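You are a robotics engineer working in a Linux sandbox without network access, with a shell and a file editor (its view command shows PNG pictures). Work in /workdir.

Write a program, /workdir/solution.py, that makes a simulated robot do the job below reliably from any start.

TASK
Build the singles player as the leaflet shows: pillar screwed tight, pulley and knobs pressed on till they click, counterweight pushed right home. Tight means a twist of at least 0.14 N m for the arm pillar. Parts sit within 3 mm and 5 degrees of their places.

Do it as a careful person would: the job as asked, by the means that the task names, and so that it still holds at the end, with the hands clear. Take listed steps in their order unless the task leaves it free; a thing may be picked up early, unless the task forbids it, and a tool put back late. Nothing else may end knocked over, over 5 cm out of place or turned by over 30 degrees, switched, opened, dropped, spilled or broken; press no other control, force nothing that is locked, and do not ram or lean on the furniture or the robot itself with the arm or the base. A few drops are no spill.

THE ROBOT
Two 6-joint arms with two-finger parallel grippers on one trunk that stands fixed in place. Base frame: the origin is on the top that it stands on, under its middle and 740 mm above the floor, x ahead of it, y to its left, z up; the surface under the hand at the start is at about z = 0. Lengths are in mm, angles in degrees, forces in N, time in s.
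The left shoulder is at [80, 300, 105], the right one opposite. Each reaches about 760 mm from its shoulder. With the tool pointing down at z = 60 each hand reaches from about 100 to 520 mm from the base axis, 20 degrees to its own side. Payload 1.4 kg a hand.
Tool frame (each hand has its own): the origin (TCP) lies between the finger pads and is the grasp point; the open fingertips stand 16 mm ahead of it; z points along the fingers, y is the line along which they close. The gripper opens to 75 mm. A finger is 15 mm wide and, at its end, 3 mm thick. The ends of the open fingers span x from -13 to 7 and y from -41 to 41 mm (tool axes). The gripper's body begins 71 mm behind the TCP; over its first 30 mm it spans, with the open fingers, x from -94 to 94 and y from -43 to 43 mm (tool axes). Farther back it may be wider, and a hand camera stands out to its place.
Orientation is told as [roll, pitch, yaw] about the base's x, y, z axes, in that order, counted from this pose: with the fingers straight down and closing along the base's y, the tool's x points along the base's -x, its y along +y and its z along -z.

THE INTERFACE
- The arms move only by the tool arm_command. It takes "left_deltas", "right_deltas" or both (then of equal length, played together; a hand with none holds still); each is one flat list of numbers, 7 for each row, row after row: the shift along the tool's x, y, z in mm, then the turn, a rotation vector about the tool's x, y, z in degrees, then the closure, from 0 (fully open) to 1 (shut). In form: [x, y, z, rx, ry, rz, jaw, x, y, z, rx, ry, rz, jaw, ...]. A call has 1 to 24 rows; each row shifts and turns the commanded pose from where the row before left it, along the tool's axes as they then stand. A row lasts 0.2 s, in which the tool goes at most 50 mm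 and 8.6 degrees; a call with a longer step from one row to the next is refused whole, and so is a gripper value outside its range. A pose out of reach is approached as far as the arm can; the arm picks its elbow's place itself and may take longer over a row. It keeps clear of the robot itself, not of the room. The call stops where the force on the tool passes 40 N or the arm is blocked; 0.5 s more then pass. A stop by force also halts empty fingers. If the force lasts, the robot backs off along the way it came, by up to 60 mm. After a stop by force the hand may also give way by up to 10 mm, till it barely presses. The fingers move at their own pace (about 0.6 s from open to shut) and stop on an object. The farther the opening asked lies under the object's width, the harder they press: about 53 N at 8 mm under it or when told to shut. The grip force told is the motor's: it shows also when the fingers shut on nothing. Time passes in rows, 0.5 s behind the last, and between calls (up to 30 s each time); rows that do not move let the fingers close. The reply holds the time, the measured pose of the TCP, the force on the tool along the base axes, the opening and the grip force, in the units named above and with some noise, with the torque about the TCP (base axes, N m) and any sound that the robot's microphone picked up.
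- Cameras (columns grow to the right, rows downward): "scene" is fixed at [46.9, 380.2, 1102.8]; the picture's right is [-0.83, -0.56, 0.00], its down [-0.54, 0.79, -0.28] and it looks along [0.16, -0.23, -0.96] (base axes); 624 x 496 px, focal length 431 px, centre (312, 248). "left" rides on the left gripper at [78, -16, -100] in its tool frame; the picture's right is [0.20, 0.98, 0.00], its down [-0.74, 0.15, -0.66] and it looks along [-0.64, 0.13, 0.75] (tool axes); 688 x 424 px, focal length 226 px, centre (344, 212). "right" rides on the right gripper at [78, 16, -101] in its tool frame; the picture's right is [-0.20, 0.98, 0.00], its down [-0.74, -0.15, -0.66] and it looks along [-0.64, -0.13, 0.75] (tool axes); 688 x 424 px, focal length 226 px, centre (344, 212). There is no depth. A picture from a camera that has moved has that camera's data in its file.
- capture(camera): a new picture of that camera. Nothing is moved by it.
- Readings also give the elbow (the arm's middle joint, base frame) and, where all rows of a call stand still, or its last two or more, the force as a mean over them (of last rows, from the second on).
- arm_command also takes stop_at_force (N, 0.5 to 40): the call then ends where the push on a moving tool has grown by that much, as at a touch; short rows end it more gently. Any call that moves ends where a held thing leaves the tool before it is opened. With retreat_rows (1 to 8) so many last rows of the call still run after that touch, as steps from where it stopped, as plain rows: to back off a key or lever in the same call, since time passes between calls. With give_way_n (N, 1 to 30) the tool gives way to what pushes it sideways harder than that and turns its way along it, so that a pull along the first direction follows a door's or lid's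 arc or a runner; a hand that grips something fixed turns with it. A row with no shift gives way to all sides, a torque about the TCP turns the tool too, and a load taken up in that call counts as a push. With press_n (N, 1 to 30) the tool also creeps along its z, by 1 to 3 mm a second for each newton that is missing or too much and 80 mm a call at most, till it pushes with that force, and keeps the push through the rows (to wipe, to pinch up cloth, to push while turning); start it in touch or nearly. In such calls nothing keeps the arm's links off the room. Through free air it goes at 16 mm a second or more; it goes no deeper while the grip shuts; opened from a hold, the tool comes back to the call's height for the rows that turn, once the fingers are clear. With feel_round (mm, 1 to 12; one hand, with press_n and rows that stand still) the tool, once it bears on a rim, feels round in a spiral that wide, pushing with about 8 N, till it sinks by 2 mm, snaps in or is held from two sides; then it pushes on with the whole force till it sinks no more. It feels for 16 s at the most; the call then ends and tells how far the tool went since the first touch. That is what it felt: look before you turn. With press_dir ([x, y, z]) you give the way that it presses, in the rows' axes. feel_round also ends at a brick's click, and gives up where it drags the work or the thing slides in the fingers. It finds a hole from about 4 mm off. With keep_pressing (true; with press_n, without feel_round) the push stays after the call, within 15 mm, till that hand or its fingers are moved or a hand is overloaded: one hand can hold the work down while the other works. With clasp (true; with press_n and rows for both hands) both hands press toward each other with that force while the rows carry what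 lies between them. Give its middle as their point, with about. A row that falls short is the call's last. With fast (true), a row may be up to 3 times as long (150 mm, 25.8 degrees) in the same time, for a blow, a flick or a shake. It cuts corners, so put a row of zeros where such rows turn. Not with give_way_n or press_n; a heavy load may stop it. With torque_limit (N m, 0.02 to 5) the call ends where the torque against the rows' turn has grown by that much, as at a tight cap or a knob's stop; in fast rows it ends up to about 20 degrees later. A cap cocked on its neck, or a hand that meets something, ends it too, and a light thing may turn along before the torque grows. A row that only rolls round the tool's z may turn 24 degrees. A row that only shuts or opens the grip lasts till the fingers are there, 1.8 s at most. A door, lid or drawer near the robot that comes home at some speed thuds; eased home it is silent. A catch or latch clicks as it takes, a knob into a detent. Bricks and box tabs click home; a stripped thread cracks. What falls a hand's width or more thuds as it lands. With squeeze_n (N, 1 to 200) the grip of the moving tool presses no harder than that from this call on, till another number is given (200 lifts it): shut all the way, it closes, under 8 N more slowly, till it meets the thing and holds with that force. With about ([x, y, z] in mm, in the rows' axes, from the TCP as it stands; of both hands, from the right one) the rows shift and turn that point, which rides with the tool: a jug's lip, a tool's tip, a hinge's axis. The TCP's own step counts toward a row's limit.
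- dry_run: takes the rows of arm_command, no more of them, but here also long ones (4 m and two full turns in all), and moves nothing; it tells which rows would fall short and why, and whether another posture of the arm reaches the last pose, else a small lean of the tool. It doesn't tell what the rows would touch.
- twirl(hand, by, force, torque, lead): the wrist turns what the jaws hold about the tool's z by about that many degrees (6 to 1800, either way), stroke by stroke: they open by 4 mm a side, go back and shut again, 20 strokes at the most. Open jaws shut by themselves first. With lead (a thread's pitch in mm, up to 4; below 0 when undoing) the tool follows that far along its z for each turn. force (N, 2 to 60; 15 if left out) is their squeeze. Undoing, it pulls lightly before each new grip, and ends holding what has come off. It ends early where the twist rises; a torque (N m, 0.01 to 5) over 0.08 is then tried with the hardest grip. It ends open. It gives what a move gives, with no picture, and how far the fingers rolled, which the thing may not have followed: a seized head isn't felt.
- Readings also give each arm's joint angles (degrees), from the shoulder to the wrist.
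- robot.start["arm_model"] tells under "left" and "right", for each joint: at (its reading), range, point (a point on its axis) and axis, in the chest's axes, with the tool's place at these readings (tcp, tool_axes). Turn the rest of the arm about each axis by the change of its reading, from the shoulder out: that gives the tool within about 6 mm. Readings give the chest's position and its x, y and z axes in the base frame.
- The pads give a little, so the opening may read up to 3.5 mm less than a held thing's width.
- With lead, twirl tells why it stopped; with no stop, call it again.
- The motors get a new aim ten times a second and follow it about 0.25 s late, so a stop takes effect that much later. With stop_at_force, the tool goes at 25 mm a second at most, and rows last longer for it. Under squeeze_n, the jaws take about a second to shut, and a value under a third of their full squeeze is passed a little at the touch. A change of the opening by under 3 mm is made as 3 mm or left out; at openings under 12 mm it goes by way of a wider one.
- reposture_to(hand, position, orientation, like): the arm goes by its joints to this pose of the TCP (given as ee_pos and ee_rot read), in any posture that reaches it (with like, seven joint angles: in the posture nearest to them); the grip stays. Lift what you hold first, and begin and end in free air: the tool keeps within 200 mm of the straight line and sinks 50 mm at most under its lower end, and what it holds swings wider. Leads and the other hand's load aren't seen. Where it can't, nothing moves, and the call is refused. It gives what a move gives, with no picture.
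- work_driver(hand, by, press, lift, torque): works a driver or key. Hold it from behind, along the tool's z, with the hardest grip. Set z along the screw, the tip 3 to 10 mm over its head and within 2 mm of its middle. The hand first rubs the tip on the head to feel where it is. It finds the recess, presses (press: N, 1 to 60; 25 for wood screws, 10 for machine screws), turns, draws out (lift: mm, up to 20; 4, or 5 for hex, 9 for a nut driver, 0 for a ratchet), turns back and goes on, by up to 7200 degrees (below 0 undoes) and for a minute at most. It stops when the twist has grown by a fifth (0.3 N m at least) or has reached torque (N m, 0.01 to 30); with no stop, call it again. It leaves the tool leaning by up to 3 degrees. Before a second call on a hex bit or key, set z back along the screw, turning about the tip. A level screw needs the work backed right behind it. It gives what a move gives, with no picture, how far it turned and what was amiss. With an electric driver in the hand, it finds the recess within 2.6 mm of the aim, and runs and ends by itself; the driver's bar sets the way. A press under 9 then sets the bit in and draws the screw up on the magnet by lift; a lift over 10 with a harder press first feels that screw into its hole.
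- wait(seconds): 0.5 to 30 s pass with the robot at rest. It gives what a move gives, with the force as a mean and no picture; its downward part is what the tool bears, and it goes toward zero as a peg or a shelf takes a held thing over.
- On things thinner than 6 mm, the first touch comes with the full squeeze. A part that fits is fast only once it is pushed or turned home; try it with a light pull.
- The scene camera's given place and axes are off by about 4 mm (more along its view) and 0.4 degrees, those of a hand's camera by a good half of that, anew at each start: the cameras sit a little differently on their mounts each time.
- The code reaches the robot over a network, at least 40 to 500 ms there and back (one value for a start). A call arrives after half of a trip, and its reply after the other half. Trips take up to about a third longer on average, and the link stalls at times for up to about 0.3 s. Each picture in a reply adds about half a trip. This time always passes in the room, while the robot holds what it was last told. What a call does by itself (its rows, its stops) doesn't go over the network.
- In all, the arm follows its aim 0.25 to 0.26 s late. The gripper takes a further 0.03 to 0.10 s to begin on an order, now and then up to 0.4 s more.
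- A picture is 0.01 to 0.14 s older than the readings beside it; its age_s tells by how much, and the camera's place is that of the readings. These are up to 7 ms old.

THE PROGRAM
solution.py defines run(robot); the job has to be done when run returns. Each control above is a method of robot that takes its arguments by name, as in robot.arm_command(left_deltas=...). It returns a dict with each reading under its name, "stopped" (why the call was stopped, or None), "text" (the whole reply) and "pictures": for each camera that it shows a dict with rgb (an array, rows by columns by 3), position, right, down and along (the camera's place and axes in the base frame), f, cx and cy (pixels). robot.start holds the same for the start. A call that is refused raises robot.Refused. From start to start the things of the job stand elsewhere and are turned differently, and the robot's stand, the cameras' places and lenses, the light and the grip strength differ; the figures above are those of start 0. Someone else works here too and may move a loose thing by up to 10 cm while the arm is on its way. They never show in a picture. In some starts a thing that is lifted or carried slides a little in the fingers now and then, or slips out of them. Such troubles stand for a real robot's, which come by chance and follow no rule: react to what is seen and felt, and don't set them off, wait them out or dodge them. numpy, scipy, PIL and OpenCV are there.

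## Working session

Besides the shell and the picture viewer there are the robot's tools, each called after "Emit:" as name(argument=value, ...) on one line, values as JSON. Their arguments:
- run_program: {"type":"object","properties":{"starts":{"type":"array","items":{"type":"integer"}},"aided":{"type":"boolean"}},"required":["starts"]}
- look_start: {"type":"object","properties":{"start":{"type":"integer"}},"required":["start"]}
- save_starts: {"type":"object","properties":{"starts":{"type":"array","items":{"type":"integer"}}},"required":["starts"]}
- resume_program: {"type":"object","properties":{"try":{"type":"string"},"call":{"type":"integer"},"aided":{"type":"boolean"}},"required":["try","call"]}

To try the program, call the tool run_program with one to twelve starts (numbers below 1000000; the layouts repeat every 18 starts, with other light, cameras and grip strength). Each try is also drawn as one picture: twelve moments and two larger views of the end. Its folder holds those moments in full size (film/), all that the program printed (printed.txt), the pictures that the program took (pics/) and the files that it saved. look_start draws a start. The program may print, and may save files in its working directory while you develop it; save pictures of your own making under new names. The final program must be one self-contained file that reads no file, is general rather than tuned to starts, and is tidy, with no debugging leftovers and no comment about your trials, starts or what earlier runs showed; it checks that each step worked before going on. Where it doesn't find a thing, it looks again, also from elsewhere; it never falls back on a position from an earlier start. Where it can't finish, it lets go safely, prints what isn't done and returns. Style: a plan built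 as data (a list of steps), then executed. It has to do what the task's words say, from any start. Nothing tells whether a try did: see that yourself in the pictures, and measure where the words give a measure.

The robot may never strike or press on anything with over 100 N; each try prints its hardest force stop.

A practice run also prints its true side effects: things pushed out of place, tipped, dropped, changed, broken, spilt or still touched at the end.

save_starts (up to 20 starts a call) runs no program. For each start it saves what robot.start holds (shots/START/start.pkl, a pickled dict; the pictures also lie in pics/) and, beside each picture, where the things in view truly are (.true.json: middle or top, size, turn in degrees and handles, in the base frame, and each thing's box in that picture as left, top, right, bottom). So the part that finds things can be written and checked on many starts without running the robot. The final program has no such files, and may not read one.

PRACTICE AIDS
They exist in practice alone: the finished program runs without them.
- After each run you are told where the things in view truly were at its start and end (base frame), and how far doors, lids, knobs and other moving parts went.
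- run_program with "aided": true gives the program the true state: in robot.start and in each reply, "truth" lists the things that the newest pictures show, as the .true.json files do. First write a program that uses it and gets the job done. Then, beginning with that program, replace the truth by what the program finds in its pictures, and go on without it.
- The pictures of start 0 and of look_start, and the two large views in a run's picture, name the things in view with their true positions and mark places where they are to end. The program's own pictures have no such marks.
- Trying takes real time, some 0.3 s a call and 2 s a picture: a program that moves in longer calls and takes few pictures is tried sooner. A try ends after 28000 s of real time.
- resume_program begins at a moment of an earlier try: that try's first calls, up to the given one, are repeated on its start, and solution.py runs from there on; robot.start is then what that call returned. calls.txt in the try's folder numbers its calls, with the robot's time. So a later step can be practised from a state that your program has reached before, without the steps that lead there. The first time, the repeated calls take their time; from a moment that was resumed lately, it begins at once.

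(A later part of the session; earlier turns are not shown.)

```bash
cd /workdir; cat src/a_geom.py src/b_kit.py
```

```text
"""Builds the singles player from its kit, with two soft arms that work by sight and feel.

The arms first calibrate themselves on the plinth and the mat and find the parts by fitting
models to their pictures. Then they work through PLAN, one part after the other.
Lengths are in mm and angles in degrees; a pose is a 4 x 4 matrix.
"""
import copy
import itertools
import re
from collections import namedtuple
from contextlib import suppress
from dataclasses import dataclass, replace
from operator import attrgetter

import cv2
import numpy as np
from scipy.optimize import least_squares
from scipy.spatial import ConvexHull
from scipy.spatial.transform import Rotation


class Trouble(Exception):
    """A move did not work out as it was meant to."""


class Adrift(Trouble):
    """The plinth has been moved."""


class Astray(Trouble):
    """A part is not where, or not as, it was thought to be."""


# ---------------------------------------------------------------- poses and solids

EYE = np.eye(4)
UP = np.array([0., 0., 1.])


def shift(x=0., y=0., z=0.):
    T = EYE.copy()
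    T[:3, 3] = x, y, z
    return T


def turn(i, j, angle):
    T = EYE.copy()
    T[i, i] = T[j, j] = np.cos(np.radians(angle))
    T[j, i] = np.sin(np.radians(angle))
    T[i, j] = -T[j, i]
    return T


def rx(angle):
    return turn(1, 2, angle)


def ry(angle):
    return turn(2, 0, angle)


def rz(angle):
    return turn(0, 1, angle)


def twist(v):
    """The pose that a shift and a rotation vector make."""
    T = shift(*v[:3])
    T[:3, :3] = cv2.Rodrigues(np.radians(np.asarray(v[3:], float)))[0]
    return T


def untwist(T):
    w = np.array([T[2, 1] - T[1, 2], T[0, 2] - T[2, 0], T[1, 0] - T[0, 1]]) / 2
    sine = norm(w)
    angle = np.degrees(np.arctan2(sine, (np.trace(T) - 2) / 2))
    return np.r_[T[:3, 3], w * angle / max(sine, 1e-12)]


def inv(T):
    out = EYE.copy()
    out[:3, :3] = T[:3, :3].T
    out[:3, 3] = -T[:3, 3] @ T[:3, :3]
    return out


def move(T, points):
    return np.asarray(points) @ T[:3, :3].T + T[:3, 3]


def unmove(T, points):
    return (points - T[:3, 3]) @ T[:3, :3]


def norm(v):
    return np.sqrt(np.einsum('...i,...i', v, v))


def unit(v):
    return v / np.maximum(norm(v), 1e-12)[..., None]


def angle_between(a, b):
    return np.degrees(np.arccos(np.clip(unit(a) @ unit(b), -1, 1)))


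def heading(v):
    return np.degrees(np.arctan2(v[1], v[0]))


def levelled(X, z):
    """The pose X set upright at height z."""
    return shift(X[0, 3], X[1, 3], z) @ rz(heading(X[:, 0]))


def untilted(X):
    """The turn of X, with its steepest axis set plumb."""
    steepest = X[:3, np.argmax(abs(X[2, :3]))]
    axis = np.cross(steepest * np.sign(steepest[2]), UP)
    return twist(np.r_[0, 0, 0, unit(axis) * np.degrees(np.arcsin(norm(axis)))]) @ shift(*-X[:3, 3]) @ X


def dotted(lines, step):
    """Points along straight lines, and the lines' direction at each."""
    points, ways = [np.zeros((0, 3))], [np.zeros((0, 3))]
    for a, b in lines:
        a, b = np.asarray(a, float), np.asarray(b, float)
        n = max(1, int(norm(b - a) / step))
        points.append(a + (np.arange(n)[:, None] + .5) / n * (b - a))
        ways.append(np.tile(unit(b - a), (n, 1)))
    return np.vstack(points), np.vstack(ways)


def loop(corners):
    return list(zip(corners, corners[1:] + corners[:1]))


def circle(radius, z, n):
    a = np.arange(n) * 2 * np.pi / n
    return np.c_[radius * np.cos(a), radius * np.sin(a), z + 0 * a]


class Solid:
    """A convex body, or a ring if it has a bore along its own z; `at` places it, and `lines` show on it."""

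    def __init__(self, corners, at=EYE, bore=0., colour=None, lines=(), step=1.2):
        corners = np.asarray(corners, float)
        hull = ConvexHull(corners)
        self.at, self.bore, self.colour = at, bore, colour
        self.corners = corners[hull.vertices]
        self.planes = hull.equations[np.unique(hull.equations.round(3), axis=0, return_index=True)[1]]
        self.middle = (corners.min(0) + corners.max(0)) / 2
        self.centre, self.radius = move(at, self.middle), norm(corners - self.middle).max()
        creases = [corners[np.delete(face, k)] for i, face in enumerate(hull.simplices)
                   for k, j in enumerate(hull.neighbors[i])
                   if i < j and hull.equations[i, :3] @ hull.equations[j, :3] < .999]
        self.dots = np.vstack([self.corners, dotted(creases, max(3.5, self.radius / 12))[0]])
        self.rims = dotted(lines, step)

    def moved(self, T):
        other = copy.copy(self)
        other.at, other.centre = T @ self.at, move(T, self.centre)
        return other

    def gap(self, points):
        """How far each point lies outside, at least."""
        p = unmove(self.at, points)
        gaps = (p @ self.planes[:, :3].T + self.planes[:, 3]).max(-1)
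        return np.maximum(gaps, self.bore - norm(p[..., :2])) if self.bore else gaps

    def hides(self, eye, points, grow=0.):
        """Which points this body screens from the eye."""
        eye = unmove(self.at, eye)
        rays = unmove(self.at, points) - eye
        far = norm(rays)
        rays /= far[:, None]
        to = self.middle - eye
        near = np.flatnonzero(to @ to - (rays @ to) ** 2 < (self.radius + grow) ** 2)
        hidden = np.zeros(len(points), bool)
        if len(near):
            rays = rays[near]
            slope = rays @ self.planes[:, :3].T
            meet = (grow - .05 - self.planes[:, :3] @ eye - self.planes[:, 3]) / (slope + 1e-12)
            enter = np.where(slope < 0, meet, 0).max(1)
            leave = np.minimum(np.where(slope >= 0, meet, 1e9).min(1), far[near] - .3)
            widest = np.maximum(*(norm((eye + rays * t[:, None])[:, :2]) for t in (enter, leave)))
            hidden[near] = (enter < leave) & (widest >= self.bore - grow)
        return hidden

    def limbs(self, eye):
        """The lines of the outline that depend on where it is seen from."""
        return []

    def edges(self, eye):
        points, ways = dotted(self.limbs(unmove(self.at, eye)), 1.2)
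        return (move(self.at, np.vstack([self.rims[0], points])),
                np.vstack([self.rims[1], ways]) @ self.at[:3, :3].T)


class Lathe(Solid):
    """A turned body, given by (radius, z) pairs; marks are further circles that show."""

    def __init__(self, profile, marks=(), **more):
        widest = max(r for r, _ in profile)
        sides = 12 if widest < 5 else 24 if widest < 50 else 48
        super().__init__(np.vstack([circle(r, z, sides) for r, z in profile]), **more)
        self.profile = profile
        rims = np.vstack([circle(r, z, int(14 + 24 * np.sqrt(max(r - 2, 0)))) for r, z in [*profile, *marks]])
        self.rims = rims, unit(np.cross(UP, rims))
        if self.bore:
            self.dots = np.vstack([self.dots, *(circle(self.bore, z, 48) for _, z in profile)])

    def limbs(self, eye):
        lines = []
        for (r0, z0), (r1, z1) in zip(self.profile, self.profile[1:]):
            cosine = (r0 + (r1 - r0) * (eye[2] - z0) / (z1 - z0)) / max(norm(eye[:2]), 1e-6)
            if abs(cosine) < 1 and z1 - z0 > 2.5:
                for side in (1, -1):
                    T = rz(heading(eye) + side * np.degrees(np.arccos(cosine)))
                    lines.append(move(T, [(r0, 0, z0), (r1, 0, z1)]))
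        return lines


class Box(Solid):
    """A box whose upright edges may be rounded; marks are further lines that show."""

    def __init__(self, low, high, rounded=0., marks=(), **more):
        (x0, y0, z0), (x1, y1, z1) = low, high
        self.rounded, self.span = rounded, (z0, z1)
        self.posts = np.array([(x1, y1), (x0, y1), (x0, y0), (x1, y0)]) - rounded * np.array(
            [(1, 1), (-1, 1), (-1, -1), (1, -1)])
        ring = [post + rounded * np.array([np.cos(a), np.sin(a)]) for i, post in enumerate(self.posts)
                for a in (i + np.linspace(0, 1, 4 if rounded else 1)) * np.pi / 2]
        lines = [line for z in self.span for line in loop([(*p, z) for p in ring])]
        uprights = [] if rounded else [((*p, z0), (*p, z1)) for p in ring]
        super().__init__([(*p, z) for p in ring for z in self.span], lines=[*lines, *uprights, *marks], **more)

    def limbs(self, eye):
        lines = []
        for (i, post), side in itertools.product(enumerate(self.posts if self.rounded else []), (1, -1)):
            away = eye[:2] - post
            a = np.radians(heading(away)) + side * np.arccos(min(1, self.rounded / norm(away)))
            if (a - i * np.pi / 2) % (2 * np.pi) < np.pi / 2:
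                lines.append([(*(post + self.rounded * np.array([np.cos(a), np.sin(a)])), z) for z in self.span])
        return lines


def placed(solids, T):
    return [solid.moved(T) for solid in solids]


def dots_of(solids):
    return np.vstack([move(solid.at, solid.dots) for solid in solids])


class Obstacles:
    """Solids that stand on the table, gathered for quick questions about the room between them."""

    def __init__(self, solids):
        self.solids = solids
        self.centres = np.array([s.centre for s in solids])
        self.radii = np.array([s.radius for s in solids])
        self.dots = [move(s.at, s.dots) for s in solids]

    def room(self, movers, enough, hopeless=0.):
        """The least gap to the moving solids; it counts no further than `enough`."""
        least = enough
        for mover in movers:
            dots = move(mover.at, mover.dots)
            for i in np.flatnonzero(mover.gap(self.centres) - self.radii < least):
                if self.solids[i].gap(mover.centre) - mover.radius < least:
                    least = min(least, self.solids[i].gap(dots).min(), mover.gap(self.dots[i]).min())
                    if least < hopeless:
                        return least
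        return least


# ---------------------------------------------------------------- the kit and the leaflet's steps

MAT_TOP, CRADLE_BED, PLINTH_TOP = 8., 11., 46.
TABLE_END = 600.    # how far the table reaches to either side of the mat's middle
SPINDLE, IDLER_POST, MOTOR = shift(-38.1, 5.1), shift(-68.8, 36), shift(-87.2, 54.4)
STUD, SOCKET = shift(100.3, 58.3), shift(100.4, -32)
VOLUME_SHAFT, SPEED_SHAFT = shift(45, -84.1), shift(-112.2, -86.3)


def rod(radius, z0, z1, **more):
    return Lathe([(radius, z0), (radius, z1)], **more)


def ring(radius, bore, height, **more):
    return rod(radius, 0, height, bore=bore, marks=[(bore, 0), (bore, height)], **more)


def frame(x, y, z):
    return loop([(x, y, z), (-x, y, z), (-x, -y, z), (x, -y, z)])


def fork(x, y, top, gap, floor):
    """A black bar with a slot across its top."""
    outline = [(x, 0), (x, top), (gap, top), (gap, floor), (-gap, floor), (-gap, top), (-x, top), (-x, 0)]
    front, back = ([(a, side, z) for a, z in outline] for side in (y, -y))
    blocks = ((-x, x), (0, floor), [*loop(front), *loop(back), *zip(front, back)]), *(
        ((side * gap, side * x), (floor, top), []) for side in (1, -1))
    return [Solid(list(itertools.product(xs, (-y, y), zs)), lines=lines, colour='black') for xs, zs, lines in blocks]


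PLINTH = [Box((-135, -107.9, -30.4), (135, 107.9, 0), 7.5, step=3, colour='brown'),
          rod(3.5, 0, 46.5, at=SPINDLE), rod(3, 0, 18.3, at=IDLER_POST),
          rod(2.5, 0, 12.5, at=MOTOR), rod(7.6, 0, 1, at=MOTOR),
          rod(4.1, 0, 12.8, at=STUD), rod(16, 0, 1.1, at=STUD),
          rod(3, 0, 9.9, at=VOLUME_SHAFT), rod(3, 0, 10, at=SPEED_SHAFT),
          Box((-12.2, -10.25, 0), (12.2, 10.25, 11.7), 2, frame(8.4, 6.3, 11.7), at=SOCKET)]
MAT = [Box((-155, -410, -8), (155, 410, 0), 20, step=6, colour='blue')]
CRADLE = [Box((-14, -15, 0), (14, 15, 6), at=shift(y=-275))]
LEAFLET = [Solid([(x, y, z) for x, z in ((0, 0), (135, 265), (193, 0)) for y in (-210, 210)], colour='white')]
TABLE = Box((-70, -900, -40), (900, 900, 0), step=100)
STAND = [rod(49, 0, 45), rod(38, 45, 115), Solid(np.vstack([circle(24, 100, 8), circle(30, 650, 8) - (190, 0, 0)])),
         *(Box((23, y - 101, 0), (97, y + 101, 12), step=100) for y in (300, -300))]


@dataclass(eq=False)
class Part:
    """A loose part. Its own frame has z along its bore or post, and its foot at z = 0."""
    name: str
    solids: list            # the fingers take the first of them
    band: tuple             # the stretch of z where they may take it
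    folds: int = 0          # how many ways round it fits; 0 for any
    sides: tuple = ()       # if it is not round: the turns about z from which it can be taken
    two_faced: bool = False  # the same either way up
    spare: float = 1.7      # how far the fingertips stay above its underside

    def width(self, side):
        return np.ptp(move(rz(-side), self.solids[0].corners)[:, 1])

    def lowest(self, X):
        return min(move(X @ solid.at, solid.corners)[:, 2].min() for solid in self.solids)

    def middle(self, X):
        return move(X, self.solids[0].middle)

    def yaws(self, attitude, step):
        """The turns about the upright, so far apart, that make a difference to the part in that attitude."""
        if abs(attitude[2, 2]) < .5:
            return range(0, 180 if self.two_faced else 360, step)
        return range(0, 360 // self.folds if self.folds else 1, step)

    def attitudes(self):
        """The ways in which it may come to rest, upright first."""
        ways = [EYE, ry(90)] + [ry(180)] * (not self.two_faced) + [ry(-90), rx(90)] * bool(self.folds)
        extents = [np.ptp(dots_of(placed(self.solids, way)), axis=0) for way in ways]
        return [way for way, size in zip(ways, extents) if way is EYE or size[2] < 2 * size.min()]


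ALONG_TUBE = shift(0, 0, 12) @ rx(-90)
PIVOT_TO_WEIGHT, WEIGHT_LENGTH = 27., 18.3      # the first from the pivot's front to the seated weight's
BEARING = Part('brass bearing', [Lathe([(13.45, 0), (13.9, .45), (13.9, 9.55), (13.45, 10)], [(3.9, 0), (3.9, 10)],
                                       colour='yellow')], (0, 10), two_faced=True)
HUB = Part('platter hub', [rod(26, 0, 10, marks=[(4, 0)], colour='black'),
                           Lathe([(15.1, 10), (15.1, 18.5), (13.6, 20)], [(3.7, 20)], colour='black')], (0, 10))
PULLEY = Part('motor pulley', [Lathe([(8, 0), (8, 14.85), (7.25, 16)], [(3.3, 0)], colour='yellow')], (0, 16))
IDLER = Part('idler wheel', [rod(17, 0, 17.2, marks=[(3.8, 0), (3.8, 17.2)], colour='orange')], (0, 17),
             two_faced=True)
PLATTER = Part('spoked platter', [ring(24.9, 15.7, 10, colour='grey'), ring(86, 64.6, 10, colour='grey'),
                                  *(Box((24, -7.5, 1), (64.6, 7.5, 9), step=2.5, at=rz(a), colour='grey')
                                    for a in (45, 135, 225, 315))],
               (0, 10), folds=4, sides=(0, 90, 180, 270), two_faced=True)
ADAPTER = Part('singles adapter', [Lathe([(18.5, 0), (18.5, 9.9), (15.1, 14.4)], [(3.7, 14.4), (3.7, 0)],
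                                         colour='yellow')], (0, 10))
PILLAR = Part('arm pillar', [Lathe([(13.2, 0), (13.2, 29), (12.2, 30)], [(4.5, 0)], colour='grey'),
                             Lathe([(3, 30), (3, 52.7), (1.8, 54)], colour='grey')], (6, 30))
REST = Part('arm rest', fork(7.8, 5.7, 48, 5.6, 39.2), (18, 39), folds=2, sides=(0, 90, 180, 270))
TONE_ARM = Part('tone arm', [rod(11.9, 0, 22, marks=[(4, 22)], colour='black'),
                             rod(4.55, -124.8, -8, at=ALONG_TUBE, colour='grey'),
                             rod(7, 10, 15.6, at=ALONG_TUBE, colour='black'),
                             rod(4.3, 15.6, 41.1, at=ALONG_TUBE, colour='grey'),
                             Box((-8.9, -156.3, 13), (8.9, -124.8, 16.6), colour='black'),
                             Box((-6.4, -154.2, 0), (6.4, -133.5, 13), colour='red'),
                             Box((8.9, -146.4, 14.6), (21.1, -141.7, 15.8), colour='black')],
                (0, 22), folds=1, sides=(90, 270, 65, 115, 245, 295))
WEIGHT = Part('counterweight', [rod(11.6, 0, WEIGHT_LENGTH, marks=[(5.3, 0), (5.3, WEIGHT_LENGTH)], colour='black')],
              (0, 18), two_faced=True, spare=6)
VOLUME_KNOB = Part('volume knob', [rod(14.1, 0, 18, marks=[(4, 0)], colour='cream')], (0, 18))
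SPEED_KNOB = Part('speed knob', [rod(10.2, 0, 18, marks=[(4, 0)], colour='red')], (0, 18))


@dataclass(eq=False)
class Step:
    part: Part
    how: str            # 'slip' on, 'press' on, 'click' on, 'screw' on, or 'squeeze' on from behind
    seat: np.ndarray    # where it ends, in the plinth's frame
    travel: float       # how far it slides along its own z from the first touch to its seat
    stiff: float = 0.   # the last stretch of that way, which takes more than a light push


PLAN = [
    Step(BEARING, 'press', SPINDLE, 46.5, 39),
    Step(HUB, 'slip', SPINDLE @ shift(z=10), 36.5),
    Step(PULLEY, 'click', MOTOR @ shift(z=2), 10.5, 3.5),
    Step(IDLER, 'slip', IDLER_POST, 18.3),
    Step(PLATTER, 'slip', SPINDLE @ shift(z=20), 10),
    Step(ADAPTER, 'slip', SPINDLE @ shift(z=30), 16.5),
    Step(PILLAR, 'screw', STUD @ shift(z=2), 10.8, 4.2),
    Step(REST, 'slip', SOCKET, 11.7),
    Step(TONE_ARM, 'slip', STUD @ shift(z=32), 24),
    Step(WEIGHT, 'squeeze', STUD @ shift(z=32) @ ALONG_TUBE @ shift(z=15.6), 25.7, 19),
    Step(VOLUME_KNOB, 'click', VOLUME_SHAFT, 10, 3.5),
    Step(SPEED_KNOB, 'click', SPEED_SHAFT, 10, 3.5),
]
PARTS = [step.part for step in PLAN]
```

```bash
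cd /workdir; cat src/c_sight.py src/d_arm.py
```

```text
# ---------------------------------------------------------------- pictures and model fitting

COARSE = (7, 5, 3.5, 2.3, 1.5, 1, .7, .6)       # how far off, in pixels, an edge is looked for, round by round
FINE = COARSE[2:]
SUPPORT = attrgetter('support')

# Colours as log(red / green), log(blue / green) and log(brightness / the mat's), with how far each strays.
COLOURS = {'table': ((.14, -.32, .1), (.055, .075, .28)),
           'blue': ((-.17, .17, 0), (.035, .035, .35)),
           'brown': ((.33, -.26, -.45), (.06, .08, .3)),
           'white': ((.02, -.04, .55), (.04, .06, .2)),
           'grey': ((-.01, 0, .05), (.05, .07, .28)),
           'black': ((-.02, .04, -1.1), (.07, .1, .4)),
           'red': ((1.05, -.07, -.25), (.25, .12, .35)),
           'orange': ((.65, -.58, -.1), (.12, .14, .35)),
           'yellow': ((.2, -1.15, -.2), (.12, .33, .55)),
           'cream': ((.06, -.22, .38), (.03, .05, .17))}
NAMES = list(COLOURS)
MISTAKEN = {('grey', 'white'): 1, ('grey', 'cream'): .5, ('grey', 'black'): .2, ('cream', 'white'): .9,
            ('cream', 'grey'): .3, ('black', 'grey'): .2, ('red', 'orange'): .3, ('orange', 'red'): .3}   # true, seen
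LIKENESS = np.array([[MISTAKEN.get((true, seen), true == seen) for true in NAMES] for seen in NAMES], np.float32)


class Camera:
    """One of the robot's cameras; the mat's blue in its first pictures sets its white balance."""

    def __init__(self, robot, name):
        self.robot, self.name = robot, name
        self.samples = []       # tones from where the mat is to be expected

    def capture(self):
        view = View(self.robot.capture(camera=self.name)['pictures'][self.name])
        view.names = self.colour_names(view)
        return view

    def mat_tone(self, view, tones):
        """How the mat looks to this camera: it is the bluest thing on the table in front of the robot."""
        if len(self.samples) < 12:
            v, u = np.mgrid[:view.size[1]:6, :view.size[0]:6].reshape(2, -1)
            rays = view.rays(np.c_[u, v])
            spots = view.eye - rays * view.eye[2] / np.minimum(rays[:, 2:], -.01)
            self.samples.append(tones[v, u][(abs(spots[:, :2] - (355, 0)) < (150, 550)).all(1)])
        samples = np.vstack(self.samples)
        blueness = samples[:, 1] - samples[:, 0]
        return np.median(samples[blueness > np.percentile(blueness, 95) - .12], axis=0)

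    def colour_names(self, view):
        """The nearest of COLOURS for each pixel."""
        smooth = cv2.GaussianBlur(view.rgb.astype(np.float32), (0, 0), .6) + 4
        r, g, b = np.log(smooth).transpose(2, 0, 1)
        tones = np.dstack([r - g, b - g, np.log(smooth.mean(2))])
        tones -= np.float32(self.mat_tone(view, tones) - COLOURS['blue'][0])
        misses = [np.square(norm((tones - np.float32(mean)) / np.float32(stray))) + 2 * np.log(stray).sum()
                  for mean, stray in COLOURS.values()]
        return np.where(smooth.min(2) > 224, NAMES.index('white'), np.argmin(misses, axis=0)).astype(np.uint8)


def camera_pose(picture):
    T = shift(*picture['position'])
    T[:3, :3] = Rotation.from_matrix(np.c_[picture['right'], picture['down'], picture['along']]).as_matrix()
    return T


class View:
    """A picture with its camera's pose and the parts of the robot that screen it."""

    def __init__(self, picture):
        self.rgb, self.T = picture['rgb'], camera_pose(picture)
        self.lab = cv2.cvtColor(self.rgb.astype(np.float32) / 255, cv2.COLOR_RGB2Lab)
        self.focal, self.centre = picture['f'], np.array([picture['cx'], picture['cy']]) - .5
        self.size = np.array(self.rgb.shape[1::-1])
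        self.names, self.screens = None, []

    @property
    def eye(self):
        return self.T[:3, 3]

    def pixels(self, points):
        p = unmove(self.T, points)
        return self.centre + self.focal * p[..., :2] / np.maximum(p[..., 2:], 1e-3)

    def rays(self, pixels):
        flat = (pixels - self.centre) / self.focal
        return np.concatenate([flat, np.ones_like(flat[..., :1])], -1) @ self.T[:3, :3].T

    def sees(self, points, screens=(), own=()):
        pixels = self.pixels(points)
        seen = np.flatnonzero(((pixels > 3) & (pixels < self.size - 4)).all(1))
        for solids, grow in ((own, 0), ([*self.screens, *screens], 1.3)):
            for solid in self.in_line(solids, points[seen]):
                seen = seen[~solid.hides(self.eye, points[seen], grow)]
        return np.bincount(seen, minlength=len(points)) > 0

    def in_line(self, solids, points):
        """Those solids that may lie between the eye and the points."""
        if not len(solids) or not len(points):
            return []
        to = np.array([solid.centre for solid in solids]) - self.eye
        middle = points.mean(0)
        ray = middle - self.eye
        share = np.clip(to @ ray / (ray @ ray), 0, 1)
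        near = norm(to - share[:, None] * ray) < norm(points - middle).max() + 2 + np.array([s.radius for s in solids])
        return itertools.compress(solids, near)

    def evidence(self, colour, against, stride):
        """Far points behind a grid of pixels, with +1 where the colour shows and -1 where it plainly doesn't."""
        v, u = np.mgrid[stride // 2:self.size[1]:stride, stride // 2:self.size[0]:stride].reshape(2, -1)
        names = self.names[v, u]
        votes = 1. * (names == NAMES.index(colour)) - np.isin(names, [NAMES.index(name) for name in against])
        far = self.eye + 3000 * self.rays(np.c_[u, v])
        on_table = TABLE.hides(self.eye, far) | (colour == 'white')
        keep = (votes != 0) & on_table & self.sees(self.eye + (far - self.eye) * .3)
        return far[keep], votes[keep]

    def contrast(self, solids, screens):
        """How much more the solids' colours show inside their outline than round it; None if they are out of sight."""
        dots = dots_of(solids)
        corners = self.pixels(dots)
        low, high = np.clip([corners.min(0) - 9, corners.max(0) + 9], 0, self.size - 1).astype(int)
        stride = int(np.sqrt(np.prod(high - low)) / 45) + 1
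        v, u = np.mgrid[low[1]:high[1]:stride, low[0]:high[0]:stride].reshape(2, -1)
        rays, likeness = unit(self.rays(np.c_[u, v])), LIKENESS[self.names[v, u]]
        near, far = self.eye + rays * norm(dots.mean(0) - self.eye), self.eye + 3000 * rays
        inside, close, around = (np.array([solid.hides(self.eye, far, grow) for solid in solids]) for grow in (-1, 2, 7))
        own = np.array([likeness[:, NAMES.index(solid.colour)] for solid in solids])
        shown = inside.any(0) & self.sees(near, screens)
        beside = around.any(0) & ~close.any(0) & self.sees(near)
        if shown.sum() < max(8, .3 * inside.any(0).sum()) or beside.sum() < 8:
            return None
        return (own * inside).max(0)[shown].mean() - (own * around).max(0)[beside].mean()

    def steps(self, pixels, along, across, reach):
        """Where the colour steps, looking across an edge from each pixel, and how much each step counts."""
        offsets = np.arange(-reach - 1, reach + 1.01, .5)
        grid = pixels[:, None] + offsets[:, None] * across[:, None]
        colours = sum(cv2.remap(self.lab, np.float32(grid + side * along[:, None]), None, cv2.INTER_CUBIC,
                                borderMode=cv2.BORDER_REPLICATE) for side in (-1, 0, 1)) / 3
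        slope = norm((colours[:, 2:] - colours[:, :-2]) * (1, 1.5, 1.5))
        before, here, after = slope[:, :-2], slope[:, 1:-1], slope[:, 2:]
        peak = (here >= before) & (here > after) & (here > 1.5)
        where = offsets[2:-2] + peak * .25 * (before - after) / np.minimum(before - 2 * here + after, -1e-6)
        return where, peak * here ** 2.5 / (here ** 2 + 36)


@dataclass
class Fit:
    pose: np.ndarray
    support: float      # the share of the model's visible edges that the pictures show
    count: int          # how many points of its edges were in view
    info: np.ndarray    # how firmly the pictures fix the pose


def fit(views, solids, X, spread, about=None, rounds=COARSE, screens=(), swell=1e-4):
    """Moves a model from the pose X till its edges lie on those in the pictures.

    `spread` tells how far it may shift and turn along the axes of the frame `about`,
    and `swell` by what share the thing may look larger or smaller than its model.
    """
    about = shift(*move(X, solids[0].middle)) if about is None else about
    prior, total, change = np.diag(1 / np.square([*spread, swell])), np.zeros(7), np.zeros(7)
    for blur in rounds:
        found, model = [], placed(solids, X)
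        for view in views:
            points, ways = (np.vstack(a) for a in zip(*(solid.edges(view.eye) for solid in model)))
            seen = view.sees(points, screens, model)
            if seen.sum() < 5:
                continue
            points, pixels = points[seen], view.pixels(points[seen])
            along = unit(view.pixels(points + .1 * ways[seen]) - pixels)
            across = np.c_[-along[:, 1], along[:, 0]]
            p = unmove(view.T, points)
            pull = np.c_[across, -(across * p[:, :2]).sum(1) / p[:, 2]] * view.focal / p[:, 2:]
            pull = pull @ view.T[:3, :3].T
            growth = (pull * (points - move(X, solids[0].middle))).sum(1)
            pull = pull @ about[:3, :3]
            found.append((np.c_[pull, np.radians(np.cross(unmove(about, points), pull)), growth],
                          *view.steps(pixels, along, across, np.ceil(2.5 * blur))))
        if not found:
            return Fit(X, 0., 0, np.zeros((6, 6)))
        J, where, worth = (np.vstack(a) for a in zip(*found))
        change[:6] = 0
        for _ in range(4):
            weights = worth * np.exp(-.5 * np.square((where - (J @ change)[:, None]) / blur))
            mass = weights.sum(1)
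            sure = mass / (mass + .5)
            weighted = J.T * sure / (4 * blur ** 2)
            misses = (weights * where).sum(1) / (mass + 1e-9)
            change = np.linalg.solve(weighted @ J + prior, weighted @ misses - prior @ total)
        total[:6] += change[:6]
        X = about @ twist(change[:6]) @ inv(about) @ X
    return Fit(X, sure.mean(), len(sure), (weighted @ J)[:6, :6])


def best_of(score, start, spread, rounds=9, tries=50):
    """Where the score is highest, by a shrinking random search."""
    random = np.random.default_rng(0)
    best, spread = np.array([start], float), np.array(spread, float)
    for _ in range(rounds):
        guesses = np.vstack([best, best.mean(0) + spread * random.normal(size=(tries, len(spread)))])
        best = guesses[np.argsort([-score(guess) for guess in guesses])[:8]]
        spread = .4 * spread + .6 * best.std(0)
    return best[0]


# ---------------------------------------------------------------- the arms

LOW = np.array([-148., -88, 22, -88, 2, -118])
HIGH = np.array([173., 118, 175, 88, 178, 118])
PLAY = np.array([.3, .7, .47, .34, .35, .4])       # how far friction lets each joint trail its command
STIFFNESS = np.array([80., 80, 80, 10, 10, 10])    # of the joints, in N m a radian
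# How an arm differs from its readings: joint offsets, the sag of three joints, the shift and tilt of its foot.
USUAL_ERRORS = np.array([0, 0, .2, 0, 0, 0, .43, .13, .45, 0, 0, 0, -.1, -.7])
ERROR_SPREAD = np.array([1, 1, 1, 4, 3, 3, .2, .25, .3, 15, 10, 5, .5, .6])
PARKED = np.array([-50., -25, 100, 75, 90, 0])
FLEX = .2           # mm a newton that the arm bends without its readings telling
OPEN = 75.
GRIPPER = shift(-44, 0, -166.3) @ ry(180)

FINGER = np.array([(7.5, 0, 15.5), (-4, 0, 15.5), (-18, 0, 0), (-45, 0, -36), (-60, 0, -65), (8, 0, -65),
                   (7.5, 3, 15.5), (-4, 3, 15.5), (7.5, 7.6, -10), (8, 25, -55), (8, 25, -70), (-60, 25, -65)])
FINGERS = [Solid(FINGER * (1, side, 1)) for side in (1, -1)]
HAND = [Box((-94, -50, -105), (10, 50, -68), step=50), Box((-82, -38, -205), (-6, 38, -105), step=50)]
CAMERA_BODY = np.array([(x, y, z) for x in (62, 94) for y in (-33, 1) for z in (-84, -120)]
                       + [(0, y, z) for y in (-10, 10) for z in (-118, -145)])
LINKS = [rod(50, -105, 45), Box((-36, -40, 30), (36, 40, 300), step=50),
         Solid([(x, y, z) for y in (-42, 42) for x, z in ((-38, -36), (-38, 96), (40, -36), (280, 25), (280, 96))]),
         Solid([(x, y, z) for y in (-42, 42)
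                for x, z in ((-40, -105), (-40, 30), (40, 30), (90, -36), (90, -110))])]

# Edges of the left gripper's two fingers that its camera sees, as from the finger's inner face.
FINGER_EDGES = {-1: [((6.8, -2.1, 14.7), (6, -7.1, -11.2)), ((6, -7.1, -11.2), (7.2, -24.5, -55.5)),
                     ((7.8, -24.7, -62.3), (8, -4.8, -62.3)), ((-3.1, .9, 13.6), (-21.1, .7, -10.3)),
                     ((-21.1, .7, -10.3), (-40.3, .7, -52.6))],
                1: [((6.7, 2.5, 14.7), (5.9, 7.7, -10)), ((5.9, 7.7, -10), (7.3, 23.4, -53.3)),
                    ((6.6, -.7, 14.1), (7.4, 2.6, -54.2)), ((-18.7, .5, .6), (-43.1, .5, -33.8)),
                    ((7.8, -29.9, -64.2), (7.8, 22.1, -64.1))]}


class Wires(Solid):
    """Lines that show in a picture but screen nothing."""

    def hides(self, eye, points, grow=0.):
        return np.zeros(len(points), bool)


def fingers(width):
    return [finger.moved(shift(y=side * width / 2)) for finger, side in zip(FINGERS, (1, -1))]


def read_pose(position, orientation):
    return shift(*position) @ rz(orientation[2]) @ ry(orientation[1]) @ rx(orientation[0]) @ ry(180)


class Arm:
    """One arm: its kinematics as read and as calibrated, and moves that allow for its soft joints."""

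    def __init__(self, robot, name):
        self.robot, self.name, self.side = robot, name, 1 if name == 'left' else -1
        self.camera, self.camera_body = Camera(robot, name), Solid(CAMERA_BODY * (1, self.side, 1))
        self.errors = USUAL_ERRORS
        self.droop = np.zeros(6)        # the middle of each joint's play
        self.strain = np.zeros(6)       # how far the command leads each joint for the sake of a push
        self.jaw, self.heard = OPEN, ''
        self.take(robot.start)
        self.aim, self.home = self.frames(self.q)[-1], self.q
        self.rated_mount = self.mount = inv(self.aim) @ camera_pose(robot.start['pictures'][name])

    # Kinematics

    def frames(self, q):
        """The links' poses and the tool's, going by the readings alone."""
        foot = shift(60, 300 * self.side, 105) @ rz(-self.side * q[0])
        upper = foot @ shift(20) @ ry(q[1])
        fore = upper @ shift(z=264) @ ry(q[2] - 90)
        wrist = fore @ shift(245, 0, 60) @ ry(q[3] - 90)
        tool = wrist @ shift(z=-74) @ rx(self.side * (q[4] - 90)) @ rz(self.side * q[5]) @ GRIPPER
        return foot, upper, fore, wrist, tool

    def joints(self, T):
        """The inverse of frames; beyond the arm's length the elbow is straight."""
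        T = T @ inv(GRIPPER)
        wrist = T[:3, 3] - (60, 300 * self.side, 105)
        azimuth = heading(wrist)
        M = rz(-azimuth) @ T
        pitch = np.arctan2(M[0, 2], M[2, 2])
        angles = self.elbow(norm(wrist[:2]) - 20 + 74 * np.sin(pitch), wrist[2] + 74 * np.cos(pitch))
        return np.array([-self.side * azimuth, *angles, np.degrees(pitch) - sum(angles) + 180,
                         90 - self.side * np.degrees(np.arcsin(M[1, 2])), self.side * heading(M[1, 1::-1])])

    @staticmethod
    def elbow(out, up):
        """The shoulder's and the elbow's angle that put the forearm's end there."""
        fore = np.hypot(245, 60)
        cosine = np.clip((out ** 2 + up ** 2 - 264 ** 2 - fore ** 2) / (2 * 264 * fore), -1, 1)
        bend = np.arccos(cosine)
        return np.degrees([np.arctan2(out, up) - np.arctan2(fore * np.sin(bend), 264 + fore * cosine),
                           bend + np.arctan2(60, 245)])

    def offsets(self, q, errors):
        """How far the joints truly stand from their readings."""
        upper, fore, hand = np.radians(np.cumsum(q[1:4]) - (0, 90, 180))
        wrist = -1.04 * np.sin(hand)
        elbow = .1 * wrist + .44 * np.cos(fore) + .11 * np.sin(fore)
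        return errors[:6] + np.r_[0, errors[6:9] * (elbow + .8 * np.sin(upper), elbow, wrist), 0, 0]

    def footing(self, errors):
        return shift(60, 300 * self.side) @ twist(np.r_[errors[9:], 0]) @ shift(-60, -300 * self.side)

    def tool(self, q=None, errors=None):
        """Where the tool truly is."""
        q, errors = self.q if q is None else q, self.errors if errors is None else errors
        return self.footing(errors) @ self.frames(q + self.offsets(q, errors))[-1]

    def solve(self, T, spare=1.5):
        """The readings at which the tool truly is at T, or None if that is too near a joint's limit."""
        true = self.joints(inv(self.footing(self.errors)) @ T)
        q = true - self.offsets(true - self.errors[:6], self.errors)
        return q if (q > LOW + spare).all() and (q < HIGH - spare).all() else None

    def body(self, q=None, width=None):
        """The solids of the hand, and those of the links."""
        q = self.q if q is None else q
        *links, tool = self.footing(self.errors) @ self.frames(q + self.offsets(q, self.errors))
        hand = placed([*fingers(self.width if width is None else width), *HAND, self.camera_body], tool)
        return hand, [link.moved(T) for link, T in zip(LINKS, links)]

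    # Commands

    def take(self, reply):
        self.q = self.joints(read_pose(reply[self.name + '_ee_pos'], reply[self.name + '_ee_rot']))
        self.width, self.force = reply[self.name + '_width'], np.array(reply[self.name + '_force'])
        self.torque = np.array(reply[self.name + '_torque'])
        self.stopped, self.text = reply['stopped'], reply['text']
        self.heard += self.text

    def resign(self):
        """Gives up the commanded pose for the one that was reached, as the robot does after a stop."""
        self.aim, self.strain = self.frames(self.q)[-1], np.zeros(6)

    def send(self, aims, **options):
        """Commands these poses of the tool, in the readings' terms, one a row."""
        rows = []
        for aim in aims:
            step = untwist(inv(self.aim) @ aim)
            for left in range(int(max(norm(step[:3]) / 49, norm(step[3:]) / 8.4)) + 1, 0, -1):
                step = untwist(inv(self.aim) @ aim) / left
                rows.append([*step, 1 - self.jaw / OPEN])
                self.aim = self.aim @ twist(step)
        for i in range(0, len(rows), 24):
            self.take(self.robot.arm_command(**{self.name + '_deltas': np.ravel(rows[i:i + 24]).tolist()}, **options))
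            if self.stopped or 'out of reach' in self.text:
                self.resign() if self.stopped else self.recentre()
                return False
        return True

    def allows(self, path, last):
        """Whether the robot, which keeps well clear of itself, would go through the path's last postures."""
        picks = np.unique(np.linspace(0, len(path) - 1, 20).round().astype(int))
        aims = [self.aim, *(self.frames(path[i])[-1] for i in picks)]
        rows = [[*untwist(inv(a) @ b), 1 - self.jaw / OPEN] for a, b in zip(aims, aims[1:])]
        try:
            text = self.robot.dry_run(**{self.name + '_deltas': np.ravel(rows).tolist()})['text']
        except self.robot.Refused:
            return True
        short = re.search(r'short: row ([\d, ]+)', text)
        return not short or picks[int(re.findall(r'\d+', short[1])[-1]) - 1] < len(path) - last

    def cramped(self, q):
        """Whether the hand comes near the arm's own foot or the mast."""
        hand, links = self.body(q, OPEN)
        return Obstacles(links[:2] + STAND[:3]).room(hand, 36, 36) < 36

    def drive(self, path, strain=None, **options):
        """Takes the joints along a path, leading each by its play and, in touch, by the strain that it is to bear."""
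        lead, at = np.clip(self.joints(self.aim) - self.q + self.droop - self.strain, -PLAY, PLAY) - self.droop, self.q
        self.strain = np.zeros(6) if strain is None else strain
        way, run, aims = np.zeros(6), np.zeros(6), []
        for q in path:
            moving = abs(q - at) > .04
            now = np.where(moving, np.sign(q - at), way)
            run = np.where(now == way, run, 0) + moving * abs(q - at)
            lead = np.where(moving, now * PLAY - self.droop, lead)
            way, at = now, np.where(moving, q, at)
            aims.append(self.frames(np.clip(at + lead + self.strain, LOW + .2, HIGH - .2))[-1])
        done = self.send(aims, **options)
        if done and strain is None:
            self.droop += .4 * (run > .8) * (self.q - self.joints(self.aim) + way * PLAY - self.droop)
        return done

    def nudge(self, goal):
        """A small correction, made with the joints that can make it most exactly."""
        now = self.tool()
        lead = self.joints(self.aim) - self.q + self.droop
        J = np.array([untwist(inv(now) @ self.tool(self.q + row)) for row in np.eye(6)]).T
        scale = np.array([1, 1, 1, .6, .6, .8])
        J, miss = J * scale[:, None], untwist(inv(now) @ goal) * scale
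        best = None
        for used in itertools.product((0, 1), repeat=6):
            A = J * used
            change = np.linalg.solve(A.T @ A + .3 * np.eye(6), A.T @ miss)
            doubt = np.where(lead * np.sign(change) > .3 * PLAY, .1, .2)
            cost = np.square(miss - A @ change).sum() + np.square(A * doubt).sum()
            if best is None or cost < best[0]:
                best = cost, change
        way = np.sign(best[1])
        lead = np.where(way == 0, np.clip(lead, -.5 * PLAY, .5 * PLAY), way * np.maximum(lead * way, .65 * PLAY))
        if not self.send([self.frames(np.clip(self.q + best[1] + lead - self.droop, LOW + .2, HIGH - .2))[-1]]):
            raise Trouble(f'the {self.name} arm was stopped')

    def straight(self, goal, start=None, step=20.):
        """The joints' path for a straight move, or None if it leaves the arm's reach."""
        start = self.tool() if start is None else start
        v, swing = untwist(inv(start) @ goal), abs(self.joints(goal) - self.joints(start)).max()
        n = int(max(norm(v[:3]) / step, norm(v[3:]) / 5, swing / 3.5)) + 1
        path = [self.solve(start @ twist(v * t), .3) for t in np.r_[np.arange(1, n) / n, 1 - .2 / n, 1]]
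        return None if any(q is None for q in path) else path

    def strain_for(self, force):
        """How far the command must lead each joint for the tool to push with that force."""
        levers = np.array([self.tool(self.q + row)[:3, 3] for row in np.eye(6)]) - self.tool()[:3, 3]
        return np.degrees(np.degrees(levers / 1000) @ force / STIFFNESS)

    def glide(self, goal, step=20., force=None):
        """Moves the tool straight to the goal, pushing there with the force if one is given."""
        path = self.straight(goal, step=step)
        if path is None:
            raise Trouble(f'the {self.name} arm cannot reach there')
        if not self.drive(path, None if force is None else self.strain_for(force)) and force is None:
            raise Trouble(f'the {self.name} arm was stopped')

    def settle(self, goal, within):
        """Corrects the tool's pose in free air till it is within so many mm of the goal."""
        for _ in range(5):
            miss = untwist(inv(goal) @ self.tool())
            if norm(miss[:3]) < within and norm(miss[3:]) < 1.2:
                break
            self.nudge(goal)

    def creep(self, goal, way, until):
        """Steps along `way`, closely on the line to the goal, till that is `until` mm off. Tells if it got there."""
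        stalls, was = 0, np.inf
        for _ in range(14):
            miss = (goal - self.tool())[:3, 3]
            short = miss @ way
            if short < until + .6:
                return True
            stalls, was = stalls + 1 if was - short < .3 else 0, short
            if stalls > 2:
                break
            stride = 1.7 if norm(miss - short * way) < .8 else .7
            self.nudge(shift(*way * (stride - short)) @ goal)
        return False

    def push(self, goal, way, most, beyond=1.5):
        """Goes on along `way` till it is past the goal, hears a snap or pushes with `most`.

        The tool keeps the goal's orientation but follows whatever guides it sideways. Gives how far it stays short.
        """
        force, was = 0., None
        for _ in range(25):
            at = self.tool()[:3, 3]
            short = (goal[:3, 3] - at) @ way + FLEX * force
            if was is not None:
                force = max(0., force + .7 * (stride - was + short))
                if short < -beyond or force > most or self.stopped or self.snapped:
                    break
            stride, was = np.clip(short + 3, 5, 5 if was is None else 9), short
            self.glide(shift(*at + stride * way - goal[:3, 3]) @ goal, 4, force * way)
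        return short

    @property
    def snapped(self):
        return bool(re.search(r'heard:.*(snap|click)', self.heard))

    def ease(self):
        """Ends a push where the tool stands."""
        self.drive([self.q] * 2, np.zeros(6))

    def recentre(self):
        """Makes the present pose the commanded one, after a call that has moved the command by itself."""
        roll, pitch, yaw = Rotation.from_matrix((self.frames(self.q)[-1] @ ry(180))[:3, :3]).as_euler('xyz', degrees=True)
        self.resign()
        self.take(self.robot.reposture_to(hand=self.name, position=self.aim[:3, 3].tolist(), orientation=[roll, pitch, yaw]))

    def grip(self, width, **options):
        self.jaw = float(np.clip(width, 0, OPEN))
        self.send([self.aim], **options)

    # The hand's camera

    def look(self, beside):
        """Takes a picture; if the arm has stirred since it was last read, it waits and takes another."""
        for _ in range(4):
            view = self.camera.capture()
            if norm(view.eye - (self.frames(self.q)[-1] @ self.rated_mount)[:3, 3]) < 3:
                break
            self.take(self.robot.wait(seconds=.5))
        view.arm, view.q, view.width, view.beside = self, self.q, self.width, beside
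        self.aim_view(view)
        return view

    def aim_view(self, view):
        hand, links = self.body(view.q, view.width)
        view.T, view.screens = self.tool(view.q) @ self.mount, hand[:-1] + links[:2] + view.beside

    def find_mount(self, views):
        """Measures how the camera sits on the hand, from the open fingers in its pictures."""
        lines = [(np.array(line) + (0, side * OPEN / 2, 0)) * (1, self.side, 1)
                 for side, edges in FINGER_EDGES.items() for line in edges]
        views = [copy.copy(view) for view in views]
        for view in views:
            view.T, view.screens = self.rated_mount, []
        wires = [Wires(np.vstack(lines), lines=lines, step=2.5)]
        fits = [fit(views, wires, shift(x, y), (2.5, 2.5, 2.5, .2, .2, .2), self.rated_mount, FINE)
                for x in (-2.5, 2.5) for y in (-2, 2)]
        self.mount = inv(max(fits, key=SUPPORT).pose) @ self.rated_mount
```

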